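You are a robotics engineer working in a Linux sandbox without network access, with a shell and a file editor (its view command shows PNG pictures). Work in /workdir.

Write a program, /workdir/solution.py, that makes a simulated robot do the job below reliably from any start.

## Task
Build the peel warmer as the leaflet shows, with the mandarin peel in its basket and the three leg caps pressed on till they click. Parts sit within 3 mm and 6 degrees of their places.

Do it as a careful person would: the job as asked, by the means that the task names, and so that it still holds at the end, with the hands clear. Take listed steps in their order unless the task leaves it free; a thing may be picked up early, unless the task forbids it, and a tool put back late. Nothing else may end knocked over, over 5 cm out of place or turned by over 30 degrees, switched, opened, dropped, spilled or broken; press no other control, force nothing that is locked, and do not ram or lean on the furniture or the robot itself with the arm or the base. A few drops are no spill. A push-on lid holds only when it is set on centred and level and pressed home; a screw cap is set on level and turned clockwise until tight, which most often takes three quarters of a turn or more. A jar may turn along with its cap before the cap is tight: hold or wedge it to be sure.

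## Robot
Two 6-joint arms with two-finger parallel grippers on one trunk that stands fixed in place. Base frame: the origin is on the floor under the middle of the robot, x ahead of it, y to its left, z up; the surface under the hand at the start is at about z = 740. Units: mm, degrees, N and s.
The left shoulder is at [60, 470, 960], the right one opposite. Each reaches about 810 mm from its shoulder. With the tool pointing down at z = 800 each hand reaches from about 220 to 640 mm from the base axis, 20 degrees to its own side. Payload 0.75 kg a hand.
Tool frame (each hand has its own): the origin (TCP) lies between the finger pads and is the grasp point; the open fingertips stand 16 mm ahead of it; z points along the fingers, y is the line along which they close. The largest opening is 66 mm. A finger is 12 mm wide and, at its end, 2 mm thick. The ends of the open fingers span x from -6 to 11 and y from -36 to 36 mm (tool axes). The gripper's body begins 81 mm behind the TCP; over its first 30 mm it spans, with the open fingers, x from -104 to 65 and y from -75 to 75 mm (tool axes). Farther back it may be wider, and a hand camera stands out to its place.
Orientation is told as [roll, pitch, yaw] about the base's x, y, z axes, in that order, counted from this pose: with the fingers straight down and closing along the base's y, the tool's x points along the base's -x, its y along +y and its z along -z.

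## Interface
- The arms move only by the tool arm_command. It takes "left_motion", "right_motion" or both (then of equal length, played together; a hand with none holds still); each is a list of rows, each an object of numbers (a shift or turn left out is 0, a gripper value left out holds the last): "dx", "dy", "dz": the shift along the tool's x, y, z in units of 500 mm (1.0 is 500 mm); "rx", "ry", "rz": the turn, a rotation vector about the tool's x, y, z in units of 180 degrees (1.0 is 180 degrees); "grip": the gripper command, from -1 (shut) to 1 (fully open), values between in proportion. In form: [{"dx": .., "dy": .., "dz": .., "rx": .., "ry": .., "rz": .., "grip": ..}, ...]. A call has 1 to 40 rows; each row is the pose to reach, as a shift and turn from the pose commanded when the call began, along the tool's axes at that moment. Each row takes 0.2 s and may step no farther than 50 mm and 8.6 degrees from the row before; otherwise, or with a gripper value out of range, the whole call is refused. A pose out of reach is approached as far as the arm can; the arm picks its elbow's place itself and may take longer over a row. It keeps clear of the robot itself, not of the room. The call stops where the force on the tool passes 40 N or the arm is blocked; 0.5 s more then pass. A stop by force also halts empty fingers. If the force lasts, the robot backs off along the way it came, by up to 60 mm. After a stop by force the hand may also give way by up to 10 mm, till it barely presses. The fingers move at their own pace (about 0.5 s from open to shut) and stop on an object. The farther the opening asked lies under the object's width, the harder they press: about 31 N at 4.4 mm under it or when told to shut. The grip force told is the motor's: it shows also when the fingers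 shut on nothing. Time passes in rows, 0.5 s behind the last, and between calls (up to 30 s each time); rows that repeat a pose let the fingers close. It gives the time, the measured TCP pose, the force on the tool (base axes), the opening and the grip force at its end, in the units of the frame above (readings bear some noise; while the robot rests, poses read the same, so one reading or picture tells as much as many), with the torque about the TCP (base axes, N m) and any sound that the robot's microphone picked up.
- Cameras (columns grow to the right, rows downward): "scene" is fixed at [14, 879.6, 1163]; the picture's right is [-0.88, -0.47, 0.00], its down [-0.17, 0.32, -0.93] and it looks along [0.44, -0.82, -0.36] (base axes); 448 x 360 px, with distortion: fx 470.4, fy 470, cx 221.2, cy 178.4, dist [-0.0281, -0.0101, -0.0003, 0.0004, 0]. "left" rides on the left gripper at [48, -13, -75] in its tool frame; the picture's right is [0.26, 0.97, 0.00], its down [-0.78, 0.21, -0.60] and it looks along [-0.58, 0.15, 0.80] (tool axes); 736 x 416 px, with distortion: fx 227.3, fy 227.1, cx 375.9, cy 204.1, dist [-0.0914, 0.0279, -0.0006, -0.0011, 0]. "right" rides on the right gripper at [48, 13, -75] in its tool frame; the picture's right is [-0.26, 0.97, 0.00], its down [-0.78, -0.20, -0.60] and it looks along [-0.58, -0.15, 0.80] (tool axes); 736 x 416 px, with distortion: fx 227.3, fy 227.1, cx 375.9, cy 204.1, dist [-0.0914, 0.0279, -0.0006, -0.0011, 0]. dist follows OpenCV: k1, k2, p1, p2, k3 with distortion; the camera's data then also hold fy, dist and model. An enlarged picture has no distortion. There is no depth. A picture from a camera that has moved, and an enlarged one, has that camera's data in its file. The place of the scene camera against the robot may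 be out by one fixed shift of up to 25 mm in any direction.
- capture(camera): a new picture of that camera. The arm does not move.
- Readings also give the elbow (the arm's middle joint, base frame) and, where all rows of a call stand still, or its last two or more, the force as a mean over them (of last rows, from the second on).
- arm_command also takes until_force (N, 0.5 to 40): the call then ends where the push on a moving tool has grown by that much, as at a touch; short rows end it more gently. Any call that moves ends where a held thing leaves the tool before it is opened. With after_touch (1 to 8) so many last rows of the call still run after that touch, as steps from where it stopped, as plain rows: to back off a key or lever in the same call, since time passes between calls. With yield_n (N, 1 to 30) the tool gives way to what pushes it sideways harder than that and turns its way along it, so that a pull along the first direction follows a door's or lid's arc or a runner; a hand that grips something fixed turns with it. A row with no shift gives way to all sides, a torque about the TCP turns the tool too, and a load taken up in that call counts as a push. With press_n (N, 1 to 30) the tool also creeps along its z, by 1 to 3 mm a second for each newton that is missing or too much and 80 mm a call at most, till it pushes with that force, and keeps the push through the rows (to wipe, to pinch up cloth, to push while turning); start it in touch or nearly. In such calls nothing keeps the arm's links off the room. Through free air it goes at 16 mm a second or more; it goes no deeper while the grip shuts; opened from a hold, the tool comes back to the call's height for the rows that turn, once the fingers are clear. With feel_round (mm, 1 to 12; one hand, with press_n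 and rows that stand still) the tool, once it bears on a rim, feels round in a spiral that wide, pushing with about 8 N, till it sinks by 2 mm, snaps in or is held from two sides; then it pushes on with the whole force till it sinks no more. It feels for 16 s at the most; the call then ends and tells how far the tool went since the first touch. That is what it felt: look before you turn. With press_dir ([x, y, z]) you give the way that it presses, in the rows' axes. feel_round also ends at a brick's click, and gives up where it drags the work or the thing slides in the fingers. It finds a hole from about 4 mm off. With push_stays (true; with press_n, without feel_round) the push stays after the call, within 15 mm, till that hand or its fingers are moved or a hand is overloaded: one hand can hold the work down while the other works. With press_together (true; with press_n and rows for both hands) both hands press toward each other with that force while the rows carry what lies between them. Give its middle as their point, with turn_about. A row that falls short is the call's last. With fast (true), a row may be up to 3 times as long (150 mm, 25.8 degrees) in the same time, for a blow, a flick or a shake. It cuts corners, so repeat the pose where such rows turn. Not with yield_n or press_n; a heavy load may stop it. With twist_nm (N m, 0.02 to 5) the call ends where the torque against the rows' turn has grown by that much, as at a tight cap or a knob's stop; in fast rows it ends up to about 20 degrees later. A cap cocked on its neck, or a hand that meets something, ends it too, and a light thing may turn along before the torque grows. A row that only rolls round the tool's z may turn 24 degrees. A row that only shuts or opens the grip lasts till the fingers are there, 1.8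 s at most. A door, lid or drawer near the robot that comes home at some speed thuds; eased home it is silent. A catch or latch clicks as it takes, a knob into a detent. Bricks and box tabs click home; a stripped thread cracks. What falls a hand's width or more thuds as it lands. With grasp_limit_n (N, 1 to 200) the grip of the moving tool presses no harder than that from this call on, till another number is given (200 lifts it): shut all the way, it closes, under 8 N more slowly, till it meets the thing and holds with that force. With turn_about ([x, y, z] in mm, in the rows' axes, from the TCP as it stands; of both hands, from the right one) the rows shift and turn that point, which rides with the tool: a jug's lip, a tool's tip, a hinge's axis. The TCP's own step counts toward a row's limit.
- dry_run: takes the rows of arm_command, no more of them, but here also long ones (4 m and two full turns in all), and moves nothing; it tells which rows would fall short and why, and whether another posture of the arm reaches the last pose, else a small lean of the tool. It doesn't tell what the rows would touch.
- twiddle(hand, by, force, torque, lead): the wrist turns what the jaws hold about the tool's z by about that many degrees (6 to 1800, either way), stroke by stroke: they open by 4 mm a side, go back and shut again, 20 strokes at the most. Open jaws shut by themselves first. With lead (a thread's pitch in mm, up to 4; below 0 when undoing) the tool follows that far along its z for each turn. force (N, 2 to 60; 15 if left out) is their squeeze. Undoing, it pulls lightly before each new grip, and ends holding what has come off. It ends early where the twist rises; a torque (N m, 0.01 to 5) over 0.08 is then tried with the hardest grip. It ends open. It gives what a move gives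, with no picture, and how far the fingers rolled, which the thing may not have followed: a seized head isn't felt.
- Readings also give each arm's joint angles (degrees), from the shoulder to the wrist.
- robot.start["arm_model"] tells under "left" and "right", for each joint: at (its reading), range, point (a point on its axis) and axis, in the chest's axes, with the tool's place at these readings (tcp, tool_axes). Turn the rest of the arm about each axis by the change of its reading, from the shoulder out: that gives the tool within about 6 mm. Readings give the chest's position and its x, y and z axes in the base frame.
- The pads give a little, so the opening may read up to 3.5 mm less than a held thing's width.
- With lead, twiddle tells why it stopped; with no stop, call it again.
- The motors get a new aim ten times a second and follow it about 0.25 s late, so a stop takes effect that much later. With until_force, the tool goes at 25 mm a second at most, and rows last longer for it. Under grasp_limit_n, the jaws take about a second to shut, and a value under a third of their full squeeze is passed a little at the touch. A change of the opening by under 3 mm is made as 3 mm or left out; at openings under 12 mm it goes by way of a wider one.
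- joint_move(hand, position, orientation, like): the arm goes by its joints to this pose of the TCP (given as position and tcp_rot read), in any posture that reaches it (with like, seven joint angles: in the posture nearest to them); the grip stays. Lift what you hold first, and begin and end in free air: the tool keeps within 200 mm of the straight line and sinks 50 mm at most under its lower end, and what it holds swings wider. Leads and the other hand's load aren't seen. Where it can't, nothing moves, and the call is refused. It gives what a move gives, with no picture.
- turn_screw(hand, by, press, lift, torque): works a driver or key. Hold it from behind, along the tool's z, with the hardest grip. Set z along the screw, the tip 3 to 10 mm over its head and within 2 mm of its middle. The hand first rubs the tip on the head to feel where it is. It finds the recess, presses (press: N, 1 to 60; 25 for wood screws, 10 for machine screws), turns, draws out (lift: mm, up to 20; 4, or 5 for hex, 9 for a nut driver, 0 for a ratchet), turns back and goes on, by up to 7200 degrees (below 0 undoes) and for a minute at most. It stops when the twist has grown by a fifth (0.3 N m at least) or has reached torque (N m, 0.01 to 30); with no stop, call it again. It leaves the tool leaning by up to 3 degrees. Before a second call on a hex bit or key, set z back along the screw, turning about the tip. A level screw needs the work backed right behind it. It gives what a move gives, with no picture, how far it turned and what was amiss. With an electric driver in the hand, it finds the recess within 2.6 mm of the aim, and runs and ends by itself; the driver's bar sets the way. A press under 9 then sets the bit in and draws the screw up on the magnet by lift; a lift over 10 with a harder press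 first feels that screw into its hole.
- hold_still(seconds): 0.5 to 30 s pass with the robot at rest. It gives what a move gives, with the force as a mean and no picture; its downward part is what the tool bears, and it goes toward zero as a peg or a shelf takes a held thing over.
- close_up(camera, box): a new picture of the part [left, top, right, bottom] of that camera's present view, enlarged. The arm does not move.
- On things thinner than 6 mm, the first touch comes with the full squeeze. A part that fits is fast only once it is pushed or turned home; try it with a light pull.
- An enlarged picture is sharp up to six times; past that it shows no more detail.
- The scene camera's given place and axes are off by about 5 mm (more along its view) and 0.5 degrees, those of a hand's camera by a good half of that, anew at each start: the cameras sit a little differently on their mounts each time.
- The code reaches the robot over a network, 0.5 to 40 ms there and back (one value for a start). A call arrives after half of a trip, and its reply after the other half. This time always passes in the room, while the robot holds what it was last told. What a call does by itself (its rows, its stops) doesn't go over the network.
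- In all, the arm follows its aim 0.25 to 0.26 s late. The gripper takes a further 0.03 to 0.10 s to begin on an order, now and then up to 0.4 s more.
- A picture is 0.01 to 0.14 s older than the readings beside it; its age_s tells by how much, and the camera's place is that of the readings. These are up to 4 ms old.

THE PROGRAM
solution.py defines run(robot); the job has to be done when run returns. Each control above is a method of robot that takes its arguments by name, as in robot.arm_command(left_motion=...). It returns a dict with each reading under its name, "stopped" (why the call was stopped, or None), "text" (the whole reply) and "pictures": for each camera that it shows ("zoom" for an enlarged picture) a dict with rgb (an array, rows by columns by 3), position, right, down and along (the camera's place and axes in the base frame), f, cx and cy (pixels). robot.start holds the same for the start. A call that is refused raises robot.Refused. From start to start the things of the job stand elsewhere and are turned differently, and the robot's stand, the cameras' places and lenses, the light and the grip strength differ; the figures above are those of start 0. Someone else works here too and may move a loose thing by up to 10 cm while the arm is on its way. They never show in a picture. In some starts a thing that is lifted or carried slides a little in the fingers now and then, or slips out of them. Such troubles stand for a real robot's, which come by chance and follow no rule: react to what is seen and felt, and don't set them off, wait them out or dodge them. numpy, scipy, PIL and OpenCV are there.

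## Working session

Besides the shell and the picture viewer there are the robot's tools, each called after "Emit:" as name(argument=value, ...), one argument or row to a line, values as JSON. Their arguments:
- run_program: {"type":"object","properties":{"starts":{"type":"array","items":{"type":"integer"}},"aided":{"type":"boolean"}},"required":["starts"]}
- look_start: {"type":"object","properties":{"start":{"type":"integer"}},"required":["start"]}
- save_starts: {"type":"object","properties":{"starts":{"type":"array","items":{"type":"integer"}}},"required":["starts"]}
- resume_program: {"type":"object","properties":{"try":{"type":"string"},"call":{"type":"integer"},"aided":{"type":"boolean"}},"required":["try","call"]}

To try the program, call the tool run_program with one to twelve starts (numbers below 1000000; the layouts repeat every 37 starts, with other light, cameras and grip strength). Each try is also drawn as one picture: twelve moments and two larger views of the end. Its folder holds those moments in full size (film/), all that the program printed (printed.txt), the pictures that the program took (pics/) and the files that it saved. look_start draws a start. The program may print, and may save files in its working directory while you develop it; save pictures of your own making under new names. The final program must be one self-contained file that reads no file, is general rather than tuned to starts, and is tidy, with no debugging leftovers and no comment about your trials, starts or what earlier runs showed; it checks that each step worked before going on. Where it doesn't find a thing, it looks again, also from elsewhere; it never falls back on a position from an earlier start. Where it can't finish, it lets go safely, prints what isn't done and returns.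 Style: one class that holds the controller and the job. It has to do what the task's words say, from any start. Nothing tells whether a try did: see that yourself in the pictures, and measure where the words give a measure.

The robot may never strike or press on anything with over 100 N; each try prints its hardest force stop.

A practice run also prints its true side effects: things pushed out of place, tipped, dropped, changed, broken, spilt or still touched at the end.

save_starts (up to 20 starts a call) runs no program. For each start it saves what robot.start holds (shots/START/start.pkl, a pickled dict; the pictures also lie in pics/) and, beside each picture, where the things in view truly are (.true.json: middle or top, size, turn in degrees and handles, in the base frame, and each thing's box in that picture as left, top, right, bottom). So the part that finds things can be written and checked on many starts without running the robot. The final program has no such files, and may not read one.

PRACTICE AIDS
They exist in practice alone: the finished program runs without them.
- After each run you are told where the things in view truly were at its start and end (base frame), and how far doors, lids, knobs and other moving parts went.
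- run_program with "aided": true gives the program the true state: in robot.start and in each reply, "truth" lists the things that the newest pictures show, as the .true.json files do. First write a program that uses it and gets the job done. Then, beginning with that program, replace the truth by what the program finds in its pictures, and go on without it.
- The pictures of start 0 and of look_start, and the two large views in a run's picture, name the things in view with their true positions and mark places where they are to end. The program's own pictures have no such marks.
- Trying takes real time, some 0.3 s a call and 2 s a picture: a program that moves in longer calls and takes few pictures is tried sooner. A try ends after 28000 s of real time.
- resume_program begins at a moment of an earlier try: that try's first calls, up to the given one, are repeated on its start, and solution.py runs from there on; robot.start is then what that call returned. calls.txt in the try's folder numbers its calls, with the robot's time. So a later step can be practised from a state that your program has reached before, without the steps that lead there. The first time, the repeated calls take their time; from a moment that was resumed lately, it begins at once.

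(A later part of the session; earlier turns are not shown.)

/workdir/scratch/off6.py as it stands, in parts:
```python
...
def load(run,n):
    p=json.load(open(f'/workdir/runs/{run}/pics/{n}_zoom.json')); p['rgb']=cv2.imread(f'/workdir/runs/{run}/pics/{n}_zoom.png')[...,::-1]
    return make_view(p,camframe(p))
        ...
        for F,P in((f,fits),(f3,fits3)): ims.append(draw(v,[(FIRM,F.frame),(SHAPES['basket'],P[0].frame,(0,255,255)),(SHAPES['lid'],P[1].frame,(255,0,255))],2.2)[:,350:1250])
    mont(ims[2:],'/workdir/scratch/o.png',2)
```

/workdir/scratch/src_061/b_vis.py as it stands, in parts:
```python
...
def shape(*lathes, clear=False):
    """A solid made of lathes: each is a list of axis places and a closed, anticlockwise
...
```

```bash
cd /workdir && sed -n 1,36p solution.py; sed -n 1605,1952p solution.py
```

```text
"""Builds the peel warmer in the leaflet's order.

Each arm first learns its own errors by sighting the base from several sides. The parts are found by their colours
and measured by fitting their outlines in the hands' cameras. Each is then picked up, measured in the fingers, lined
up over its seat, lowered by feel and checked; a part that slips, falls or has been moved is looked for again.
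Lengths are in mm, and poses are 4 by 4 matrices in the robot's base frame.
"""
from itertools import product
from types import SimpleNamespace as Record

import cv2
import numpy as np
from scipy.ndimage import distance_transform_edt
from scipy.optimize import least_squares
from scipy.spatial import ConvexHull
from scipy.spatial.transform import Rotation

TABLE = 740.0  # about the height of the table
BOARD = 8.0  # thickness of the boards that the parts come on
CELL = 2.0  # size of a cell of the table's map
GRID = np.stack(np.meshgrid(np.arange(200, 800, CELL), np.arange(-800, 800, CELL), [0], indexing="ij"), -1)[:, :, 0]
SEARCH_AREA = GRID[20:250:10, 85:-85:10].reshape(-1, 3)
FOUND = 0.4  # share of a part's edges that a picture has to show
FAINT = ("chimney", "peel")  # parts with weak or ragged edges
ROLLERS = ("holder", "tealight", "cap")  # parts that may be laid on their side
REVERSIBLE = ("chimney", "peel")  # parts that are the same either way up
NESTED = ("pot", "basket", "lid")  # parts that sit in one another, each with some play
# Bearings and slopes from which to look at a part, and sideways shifts with which to try a seat.
LOOKS = ((0, 0.55), (45, 0.7), (-45, 0.7), (0, 0.3), (0, 0.9), (80, 0.5), (-80, 0.5))
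SEARCH_PATTERN = ((0, 0), (0, 0), (1.3, 0.8), (-1.3, 0.8), (0, -1.5), (0, 2.7), (-2.3, -1.4), (2.3, -1.4))


# ---- Geometry

EX, EY, EZ = np.eye(3)

        _, hold, arm = min(((*plan(arm, thing), arm) for arm in self.arms.values()), key=lambda option: option[0])
        return arm, hold

    # ---- Handling

    def grip_at(self, arm, thing, hold):
        """Bring the fingers round a thing, measuring it on the way, and shut them."""
        self.set_fingers(arm, thing.width + 2 * thing.gap)
        for back in (60, 25):
            (self.travel if back == 60 else self.slide)(arm, backed(thing.frame @ hold, back), rest=3)
            before = thing.frame
            if not self.track(arm, thing, (3, 1.5)) or np.linalg.norm((thing.frame - before)[:3, 3]) > 15:
                raise RuntimeError("it is not where it was")
        tool = thing.frame @ hold
        for back in (15, 7, 2):
            self.steer(arm, backed(tool, back))
        self.settle(arm, tool, within=(0.9, 0.7))
        self.set_fingers(arm, 0, thing.squeeze)
        if not thing.width - 8 < arm.width < thing.width + 5:
            raise RuntimeError("the fingers did not close on it")
        thing.grip, thing.origin, arm.held = inverse(tool_at(arm, arm.q)) @ thing.frame, thing.frame, thing

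    def pick(self, arm, thing, hold):
        self.grip_at(arm, thing, hold)
        tool = tool_at(arm, arm.q)
        if thing.kind == "leg":
            for height in (3, 7, 12, 17):
                self.steer(arm, shifted(tool, height * EZ), thing.grip[:3, 3])
        self.slide(arm, shifted(tool, 35 * EZ), rest=3)
        self.check_hold(arm)

    def check_hold(self, arm):
        """Measure how the held part lies in the fingers."""
        thing = arm.held
        if arm.width < thing.width - 8 or not self.track(arm, thing, (2, 4)) and thing.kind != "peel":
            raise RuntimeError("it is not seen in the fingers")

    def lower(self, arm, tool, point, force):
        """Let a point of a held part down to its place, giving way sideways and pushing lightly where it sticks.
        Tells how far above that place it has come to rest."""
        start = tool_at(arm, arm.q)
        miss, behind, push = apply(start, point) - apply(tool, point), 0.0, 0.0
        tool = shifted(start, -miss)
        while miss[2] > (0.6 if behind < 2 else 1.3):
            stuck = behind > 5
            if stuck and push >= force:
                break
            step = 0.0 if stuck else np.clip(miss[2], 1.5, 3.0)
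            wanted = np.r_[0.4 * miss[:2], miss[2] - step]
            after = wanted + self.steer(arm, shifted(tool, wanted), point, push=1.6 * stuck)
            sunk, miss = miss[2] - after[2], after
            behind, push = max(0.0, behind + step - sunk), max(0.0, push + 1.6 * stuck - sunk / 2)
        return miss[2]

    def press(self, arm, point, limit):
        """Push straight down, harder and harder, until it clicks or the force has reached a limit."""
        start = tool_at(arm, arm.q)
        for _ in range(12):
            sunk = (apply(tool_at(arm, arm.q), point) - apply(start, point))[2]
            if self.clicked or np.linalg.norm(arm.force) > limit or sunk < -12:
                break
            self.steer(arm, shifted(start, sunk * EZ), point, push=4.0)

    def press_cap(self, cap):
        """Press a cap that is on its pin with the tips of the shut fingers."""
        top, options = apply(cap.frame, cap.solid.height * EZ), []
        for arm, turn_by, lean in product(self.arms.values(), range(-60, 61, 20), (0, 10, 20, 30, 40)):
            tip = np.array([min(lean / 4, 4), 0, 16])
            rotation = leaning(bearing(arm, top) + turn_by, lean)
            tool = pose(top - rotation @ tip, rotation)
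            options.append((self.effort(arm, tool, 0, 30, [cap]) + lean / 20, arm, tool, tip))
        cost, arm, tool, tip = min(options, key=lambda option: option[0])
        if cost == np.inf:
            raise RuntimeError("there is no way to press it")
        self.set_fingers(arm, 0)
        self.travel(arm, backed(tool, 70))
        if not self.track(arm, cap, (3, 1.5)):
            raise RuntimeError("it is not where it was")
        tool = shifted(tool, apply(cap.frame, cap.solid.height * EZ) - top)
        self.slide(arm, shifted(tool, 10 * EZ))
        self.settle(arm, shifted(tool, 4 * EZ), tip)
        self.clicked = False
        self.lower(arm, shifted(tool, -11 * EZ), tip, 8)
        self.press(arm, tip, 33)
        self.relax(arm)
        self.slide(arm, backed(shifted(tool, 15 * EZ), 50), rest=3)
        return self.clicked or self.track(arm, cap, (2, 2)) and self.is_seated(cap)

    def let_go(self, arm):
        thing = arm.held
        self.relax(arm)
        arm.held = None
        self.set_fingers(arm, thing.width + 7)
        tool = tool_at(arm, arm.q)
        self.steer(arm, shifted(tool, 5 * EZ))
        self.slide(arm, backed(tool, 60), rest=3)

    def sight(self, arm, thing):
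        """Measure the base, and the part that another goes onto. Tells whether either was seen."""
        seen, carrier = self.track(arm, self.base, (3, 0.5)), self.carrier(thing)
        return carrier is not self.base and self.track(arm, carrier, (1.2 if seen else 3, 0.4)) or seen

    def put_on(self, arm, thing):
        """Carry a held part to its seat, line it up by sight and set it in. Where it sticks, lift it and aim anew."""
        def above(height, aside=(0, 0)):
            return shifted(self.seat(thing) @ end, [*aside, max(height - end[2, 3], 0)]) @ inverse(thing.grip)

        for first in (True, False):
            end = self.placing(arm, thing, thing.grip, leeway=2.0)[1]
            if end is None:
                raise RuntimeError("it cannot be seated as it lies in the fingers")
            self.travel(arm, above(thing.entry + 35))
            self.check_hold(arm)
            if self.sight(arm, thing) or not first:
                break
            self.find_base_again(arm)
        self.slide(arm, above(thing.entry + 16), rest=3)
        for aside in SEARCH_PATTERN:
            for height in (thing.entry + 9, thing.entry + 4):
                self.check_hold(arm)
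                self.sight(arm, thing)
                self.settle(arm, above(height, aside), thing.grip[:3, 3], (0.8, 2.0))
            self.settle(arm, above(thing.entry + 1.5, aside), thing.grip[:3, 3], (0.45, 1.5))
            self.clicked = False
            left = self.lower(arm, above(0, aside), thing.grip[:3, 3], {"peel": 0, "cap": 8}.get(thing.kind, 4))
            if left < thing.entered:
                if thing.kind == "cap":
                    self.press(arm, thing.grip[:3, 3], 26)
                thing.fallen = True
                return self.let_go(arm)
            self.relax(arm)
            self.slide(arm, shifted(tool_at(arm, arm.q), (thing.entry + 22 - left) * EZ))
            self.slide(arm, above(thing.entry + 14), rest=3)
        raise RuntimeError("it does not go in")

    def put_down(self, arm, thing):
        """Put a held part on free ground, or else back where it was."""
        frame = self.resting(arm, thing, thing.grip, self.free_spots(arm, thing), leeway=1.0)[1]
        if frame is None or thing.kind == "leg" and tilt_of(thing.origin) < 10:
            frame = thing.origin
        tool, point = frame @ inverse(thing.grip), thing.grip[:3, 3]
        self.travel(arm, shifted(tool, 45 * EZ))
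        self.slide(arm, shifted(tool, 22 * EZ))
        self.settle(arm, shifted(tool, 19 * EZ), point)
        self.lower(arm, shifted(tool, -1.5 * EZ), point, 1)
        self.let_go(arm)
        thing.fallen = thing.fallen or tilt_of(frame) > 45

    def has_dropped(self, arm):
        """Whether the held part is gone. The opening cannot tell that of a part held by its thin wall."""
        thing = arm.held
        return arm.width < thing.width - 8 or arm.slipped or thing.hold[0] > 0 and not self.track(arm, thing, (2, 4))

    def recover(self, arm):
        """Get a hand clear after a setback, putting down what it still holds. A leg that drops over its stand is
        looked for there first."""
        thing = arm.held
        if thing and self.has_dropped(arm):
            thing.fallen, arm.held = True, None
            if thing.kind == "leg" and np.linalg.norm((thing.frame - thing.origin)[:3, 3]) < 45:
                thing.frame = thing.origin
            elif not self.is_near_seat(thing):
                self.lose(thing)
        if arm.held:
            self.slide(arm, shifted(tool_at(arm, arm.q), 30 * EZ))
            self.take_aim(arm)
            self.track(arm, thing, (2, 4))
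            self.put_down(arm, thing)
        elif not arm.parked:
            if tool_at(arm, arm.q)[2, 3] < self.table + 200:
                self.set_fingers(arm, max(arm.opening, arm.width + 10))
                self.slide(arm, backed(tool_at(arm, arm.q), 40))
            self.take_aim(arm)

    # ---- The job

    def peel_is_in(self, arm, peel):
        """Whether a warm colour is seen at the bottom of the grey basket."""
        basket = self.carrier(peel)
        self.set_fingers(arm, 0)
        options = self.viewpoints(arm, middle_of(basket), (200, 240, 280))
        self.go_look(arm, options, lambda o: o.strain + 30 * o.sight[2])
        self.sight(arm, peel)
        view = self.close_look(arm, basket)
        steps = range(-24, 25, 3)
        places = apply(basket.frame, [p for p in product(steps, steps, (4, 12, 20)) if np.hypot(*p[:2]) < 25])
        places = places[~hidden_by_solid(basket.solid, basket.frame, places, view.frame[:3, 3])]
        red, _, blue = sample(view.tone, project(view, places)[0][None])[0].T
        return np.ptp(np.percentile(red - blue, [10, 88])) > 0.18

    def off_axis(self, arm, lid):
        """Measure from above the mean shift of basket and lid from the axis of the base and its legs."""
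        self.set_fingers(arm, 0)
        options = self.viewpoints(arm, lid.frame[:3, 3], (170, 200, 240), leans=range(-30, 51, 10))
        self.go_look(arm, options, lambda o: o.strain + angle(o.sight, -EZ) / (3 + lid.attempts))
        self.track(arm, self.base, (3, 0.5))
        lid.frame = self.seat(lid)
        view = self.photo(arm, lid.frame[:3, 3], 85)
        firm = compound([(thing.solid, thing.home) for thing in self.parts
                         if thing.home is not None and thing.kind not in (*NESTED, "peel")])
        nested = [thing for thing in self.parts if thing.kind in NESTED]
        tripod = refine(view, firm, self.base.frame, (3, 0.5), nested, (14,) + BLUR)
        if tripod.found < 0.75 * FOUND:
            raise RuntimeError("the base is not seen well from above")
        self.move_base(tripod.frame)
        basket, lid.frame = self.carrier(lid), self.seat(lid)
        aside = level_shift(view, basket.solid, basket.frame, self.others(basket))
        play = level_shift(view, SHAPES["knob"], shifted(lid.frame, aside))
        lid.frame = shifted(lid.frame, aside + play)
        return aside + play / 2

    def centre(self, arm, lid):
        """Where the plays of ring, pot, basket and lid have added up, take the lid by its knob and shift it toward
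        the base's axis; the others follow. Tells whether it has ended near enough."""
        aside = self.off_axis(arm, lid)
        for limit in (1.2, 1.4, 1.7):
            if np.linalg.norm(aside) < limit:
                break
            arm, hold = self.best_hold(self.plan, lid)
            if hold is None:
                break
            self.grip_at(arm, lid, hold)
            lid.grip[1, 3] = 0  # the fingers draw the knob to their middle
            self.settle(arm, shifted(lid.origin, -aside) @ inverse(lid.grip), lid.grip[:3, 3], (0.5, 2.0))
            self.let_go(arm)
            aside = self.off_axis(arm, lid)
        return np.linalg.norm(aside) < 2.1

    def sits(self, arm, thing):
        """Check that a part is in its seat. A cap that is on its pin but has not clicked is pressed home."""
        if thing.kind == "peel":
            return self.peel_is_in(arm, thing)
        if thing.kind == "cap" and self.clicked:
            return True
        self.sight(arm, thing)
        before, thing.frame = thing.frame, self.seat(thing)
        if self.track(arm, thing, (2, 2), strict=True):
            if thing.kind == "cap" and self.is_seated(thing, 5, 12, 25):
                return self.press_cap(thing)
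            if self.is_seated(thing):
                return thing.kind != "lid" or self.centre(arm, thing)
        thing.frame = before
        return False

    def mount(self, thing):
        """One attempt at a part: seat it, or put it down so that it can be seated. Tells whether it sits."""
        may_sit = thing.fallen and (thing.frame is None or self.is_near_seat(thing))
        if may_sit or self.base.last is not None:
            arm = self.arm_for(middle_of(self.base))
            self.find_base_again(arm)
            if may_sit and self.sits(arm, thing):
                return True
        arm = self.inspect(thing)
        if thing.kind == "cap" and self.is_seated(thing, 5, 12, 25):
            return self.press_cap(thing)
        if self.is_near_seat(thing) and self.sits(arm, thing):
            return True
        thing.origin = thing.frame
        for plan in (self.plan, self.plan_righting):
            arm, hold = self.best_hold(plan, thing)
            if hold is not None:
                break
        else:
            raise RuntimeError("there is no way to take it")
        thing.tried.append(thing.frame @ hold)
        self.pick(arm, thing, hold)
        if plan == self.plan_righting:
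            self.put_down(arm, thing)
            return False
        self.put_on(arm, thing)
        return self.sits(arm, thing)

    def next_part(self, kind):
        """A loose part of some kind. Legs and caps go first to the socket that is farthest from their arm."""
        loose = [thing for thing in self.parts if thing.kind == kind and thing.home is None]
        thing = min(loose, key=lambda t: np.inf if t.frame is None else t.frame[0, 3])
        if kind in ("leg", "cap"):
            shoulder = self.arms["left" if kind == "leg" else "right"].shoulder
            taken = [other.place for other in self.parts if other.kind == kind and other.home is not None]
            thing.place = max(set(SOCKETS) - set(taken),
                              key=lambda place: np.linalg.norm(apply(self.base.frame, [*place, 0]) - shoulder))
        return thing

    def get_clear(self):
        """Free both hands; where a held part cannot be put down, try again, and at last just let it go."""
        for arm in self.arms.values():
            for last in (False, False, True):
                try:
                    if last and arm.held:
                        self.let_go(arm)
                    self.recover(arm)
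                    break
                except self.setbacks as setback:
                    print(f"{arm.hand} hand: {setback}")

    def fit_part(self, thing):
        """Work at a part until it sits. Tells whether that came about."""
        self.clicked = False
        while thing.attempts < 12:
            try:
                if self.mount(thing):
                    thing.home = pose([*thing.place, thing.seat])
                    self.move_base(self.base.frame)
                    return True
                print(f"{thing.name}: not seated yet")
            except self.setbacks as setback:
                print(f"{thing.name}: {setback}")
                self.get_clear()
            thing.attempts += 1
        return False

    def check_caps(self):
        """See to each fitted cap again. Only a press tells whether it is still home."""
        self.popped = False
        for cap in self.parts:
            if cap.kind == "cap" and cap.home is not None:
                cap.home, cap.attempts, cap.fallen = None, 0, True
                self.fit_part(cap)

    def build(self):
        self.get_ready()
        point = self.base.frame[:3, 3] + 50 * EX
        self.look_over(self.arm_for(point), point, (360, 400), slope=0.35)
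        self.find(self.parts)
        for kind in [thing.kind for thing in self.parts[1:]]:
            thing = self.next_part(kind)
            if not self.fit_part(thing):
                raise RuntimeError(f"the {thing.name} could not be fitted")
            if self.popped:
                self.check_caps()

    def run(self):
        try:
            self.build()
        except self.setbacks as setback:
            print(f"Giving up: {setback}")
            self.get_clear()
        for arm in self.arms.values():
            try:
                self.park(arm)
            except self.setbacks as setback:
                print(f"{arm.hand} hand: {setback}")
        missing = [thing.name for thing in self.parts if thing.home is None]
        print("Not fitted: " + ", ".join(missing) if missing else "The peel warmer is built.")


def run(robot):
    PeelWarmerJob(robot).run()
```

```bash
cd /workdir && ls runs/062_start96/pics | grep png | sort -n | tail -25 | tr '\n' ' '; echo; head -c 700 runs/062_start96/pics/$(ls runs/062_start96/pics | grep zoom.json | sort -n | tail -1)
```

```text
863_zoom.png 864_zoom.png 866_right.png 867_zoom.png 870_zoom.png 873_zoom.png 881_zoom.png 883_zoom.png 884_zoom.png 885_zoom.png 887_zoom.png 888_zoom.png 889_zoom.png 897_zoom.png 898_zoom.png 899_zoom.png 911_zoom.png 912_zoom.png 913_zoom.png 916_zoom.png 917_zoom.png 920_zoom.png 922_zoom.png 941_zoom.png 942_zoom.png 
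{"position": [390.0, -78.7, 1088.2], "right": [-0.5813, 0.8129, 0.0371], "down": [0.4827, 0.3077, 0.82], "along": [0.6551, 0.4945, -0.5712], "f": 453.4, "cx": 362.8, "cy": 440.1, "age_s": 0.041}
```

```bash
cd /workdir && cat > scratch/peel062.py <<'E'
import glob,json,os,numpy as np,cv2
B={96:(476,3),97:(588,-37),99:(412,25),112:(500,65),113:(535,-35),114:(454,60),115:(535,15),116:(485,65),117:(436,24),118:(448,71),119:(410,-40),120:(476,11)}
rows=[]
for s,b in B.items():
    fs=sorted(glob.glob(f'runs/062_start{s}/pics/*_zoom.json'),key=lambda f:int(os.path.basename(f).split('_')[0]))
    c=[]
    for f in fs[-70:]:
        d=json.load(open(f)); v=np.array([*b,866.])-d['position']; dist=np.linalg.norm(v)
        im=cv2.imread(f[:-4]+'png'); h,w=im.shape[:2]
        z=v@d['along']; u=d['cx']+d['f']*(v@d['right'])/z; t=d['cy']+d['f']*(v@d['down'])/z
        if z>0 and -v[2]/dist>0.85 and dist>180 and abs(u-w/2)<w/4 and abs(t-h/2)<h/4:
            r=int(d['f']*62/z); p=cv2.copyMakeBorder(im,r,r,r,r,0)[int(t):int(t)+2*r,int(u):int(u)+2*r]
            p=cv2.resize(p,(200,200)); cv2.putText(p,f'{s}:{os.path.basename(f)[:4]}',(2,14),0,0.5,(0,255,255),1); c.append(p)
    print(s,len(c)); rows.append(c)
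n=min(4,max(map(len,rows)))
pad=lambda c:np.hstack((c[:n-1]+c[-1:] if len(c)>n else c)+[np.zeros((200,200,3),np.uint8)]*(n-len(c)))
R=[pad(c) for c in rows]
cv2.imwrite('scratch/o.png',np.hstack([np.vstack(R[:6]),np.vstack(R[6:])]))
E
python3 scratch/peel062.py
```

```text
96 7
97 0
99 8
112 2
113 7
114 1
115 0
116 2
117 5
118 3
119 14
120 7
```

View /workdir/scratch/o.png

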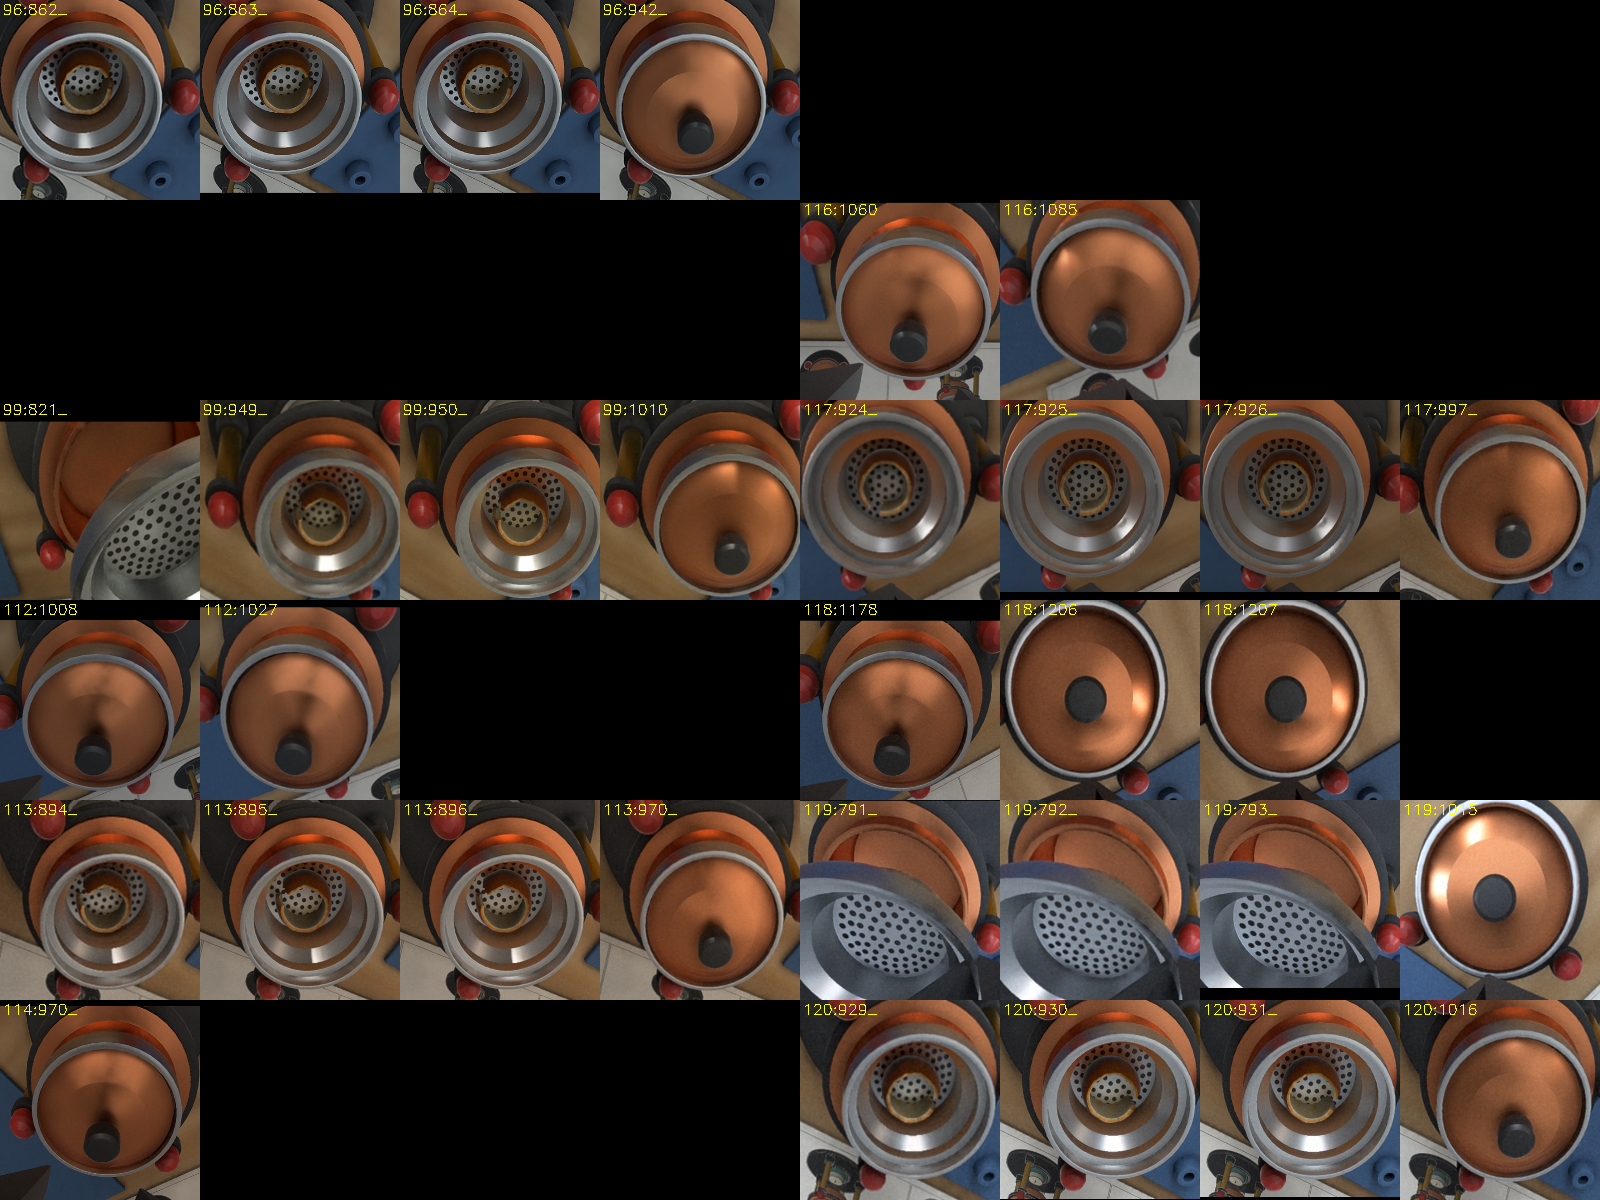

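```bash
cd /workdir && cat > scratch/peel062.py <<'E'
import glob,json,os,numpy as np,cv2
B={97:(588,-37),112:(500,65),114:(454,60),115:(535,15),116:(485,65),118:(448,71),119:(410,-40)}
rows=[]
for s,b in B.items():
    fs=sorted(glob.glob(f'runs/062_start{s}/pics/*_zoom.json'),key=lambda f:int(os.path.basename(f).split('_')[0]))
    c=[]
    for f in fs[-75:]:
        d=json.load(open(f)); v=np.array([*b,866.])-d['position']; dist=np.linalg.norm(v)
        im=cv2.imread(f[:-4]+'png'); h,w=im.shape[:2]
        z=v@d['along']; u=d['cx']+d['f']*(v@d['right'])/z; t=d['cy']+d['f']*(v@d['down'])/z
        if z>0 and -v[2]/dist>0.6 and dist>175 and abs(u-w/2)<w/3 and abs(t-h/2)<h/3:
            r=int(d['f']*62/z); p=cv2.copyMakeBorder(im,r,r,r,r,0)[int(t):int(t)+2*r,int(u):int(u)+2*r]
            p=cv2.resize(p,(170,170)); cv2.putText(p,f'{s}:{os.path.basename(f)[:4]}',(2,14),0,0.5,(0,255,255),1); c.append(p)
    print(s,len(c)); rows.append(c)
n=9
pad=lambda c:np.hstack(([c[i] for i in np.linspace(0,len(c)-1,n).astype(int)] if len(c)>n else c)+[np.zeros((170,170,3),np.uint8)]*(n-len(c)))
cv2.imwrite('scratch/o.png',np.vstack([pad(c) for c in rows]))
E
python3 scratch/peel062.py
```

```text
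97 9
112 8
114 11
115 8
116 11
118 15
119 17
```

View /workdir/scratch/o.png

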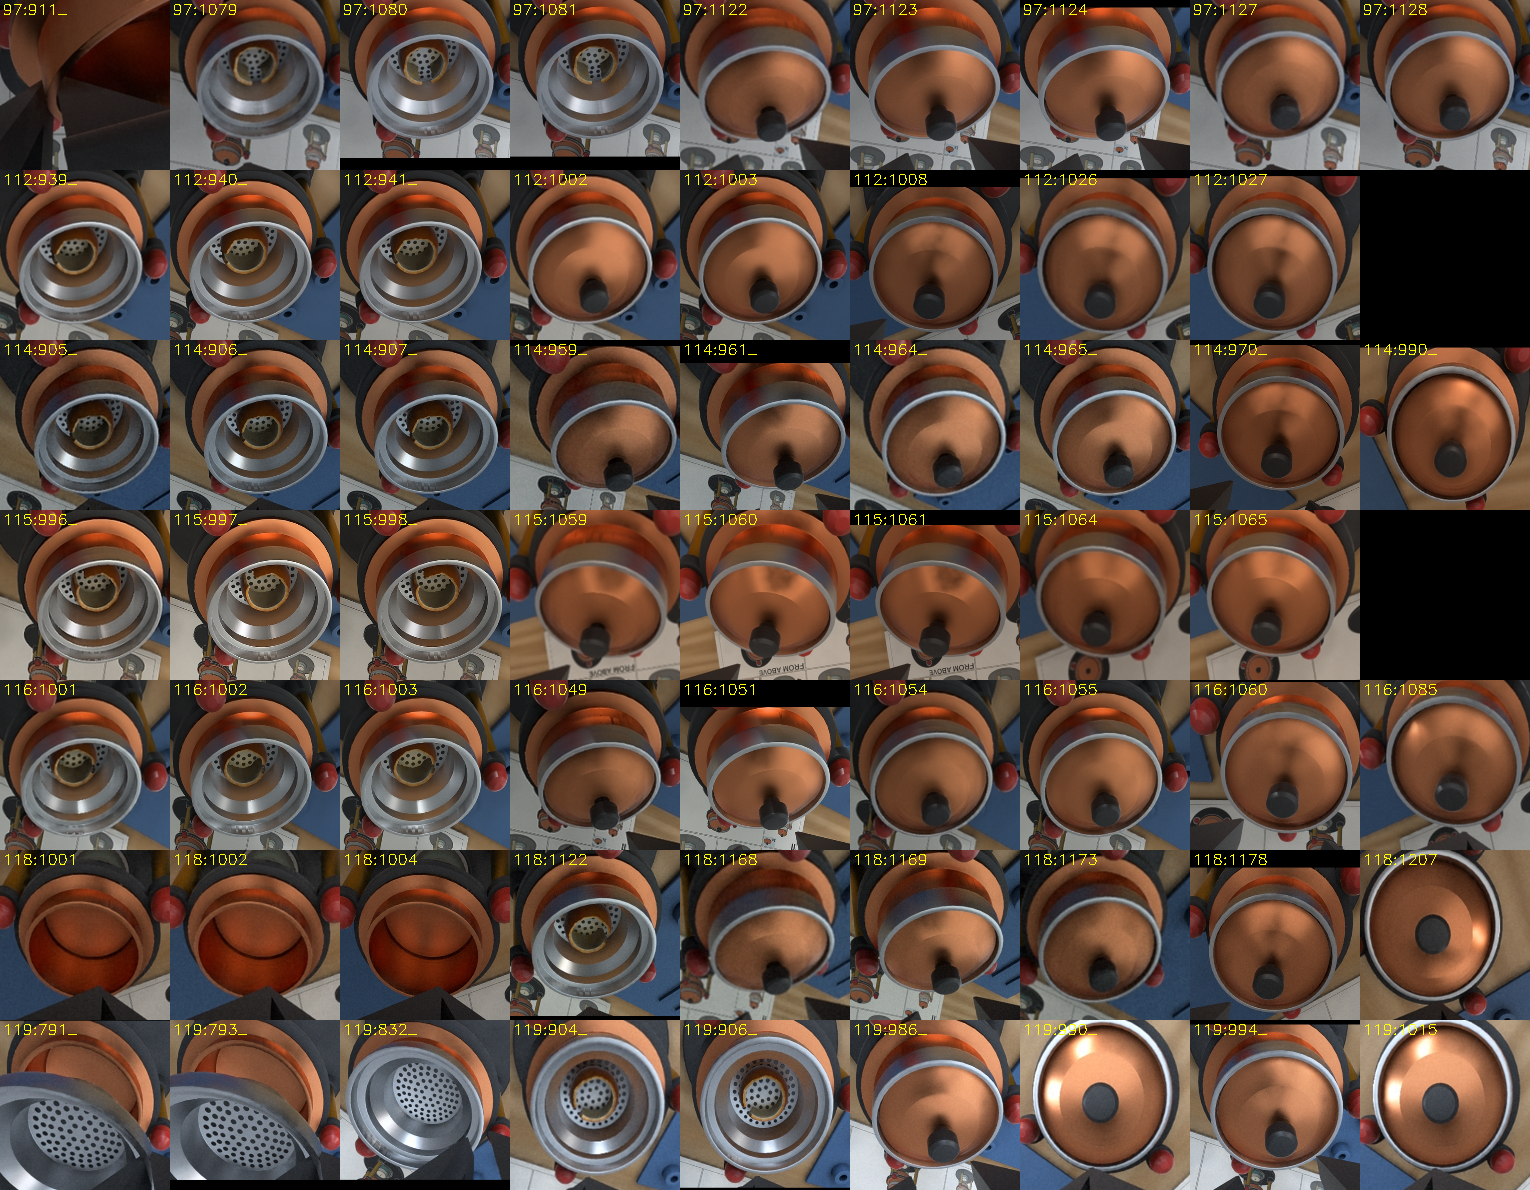

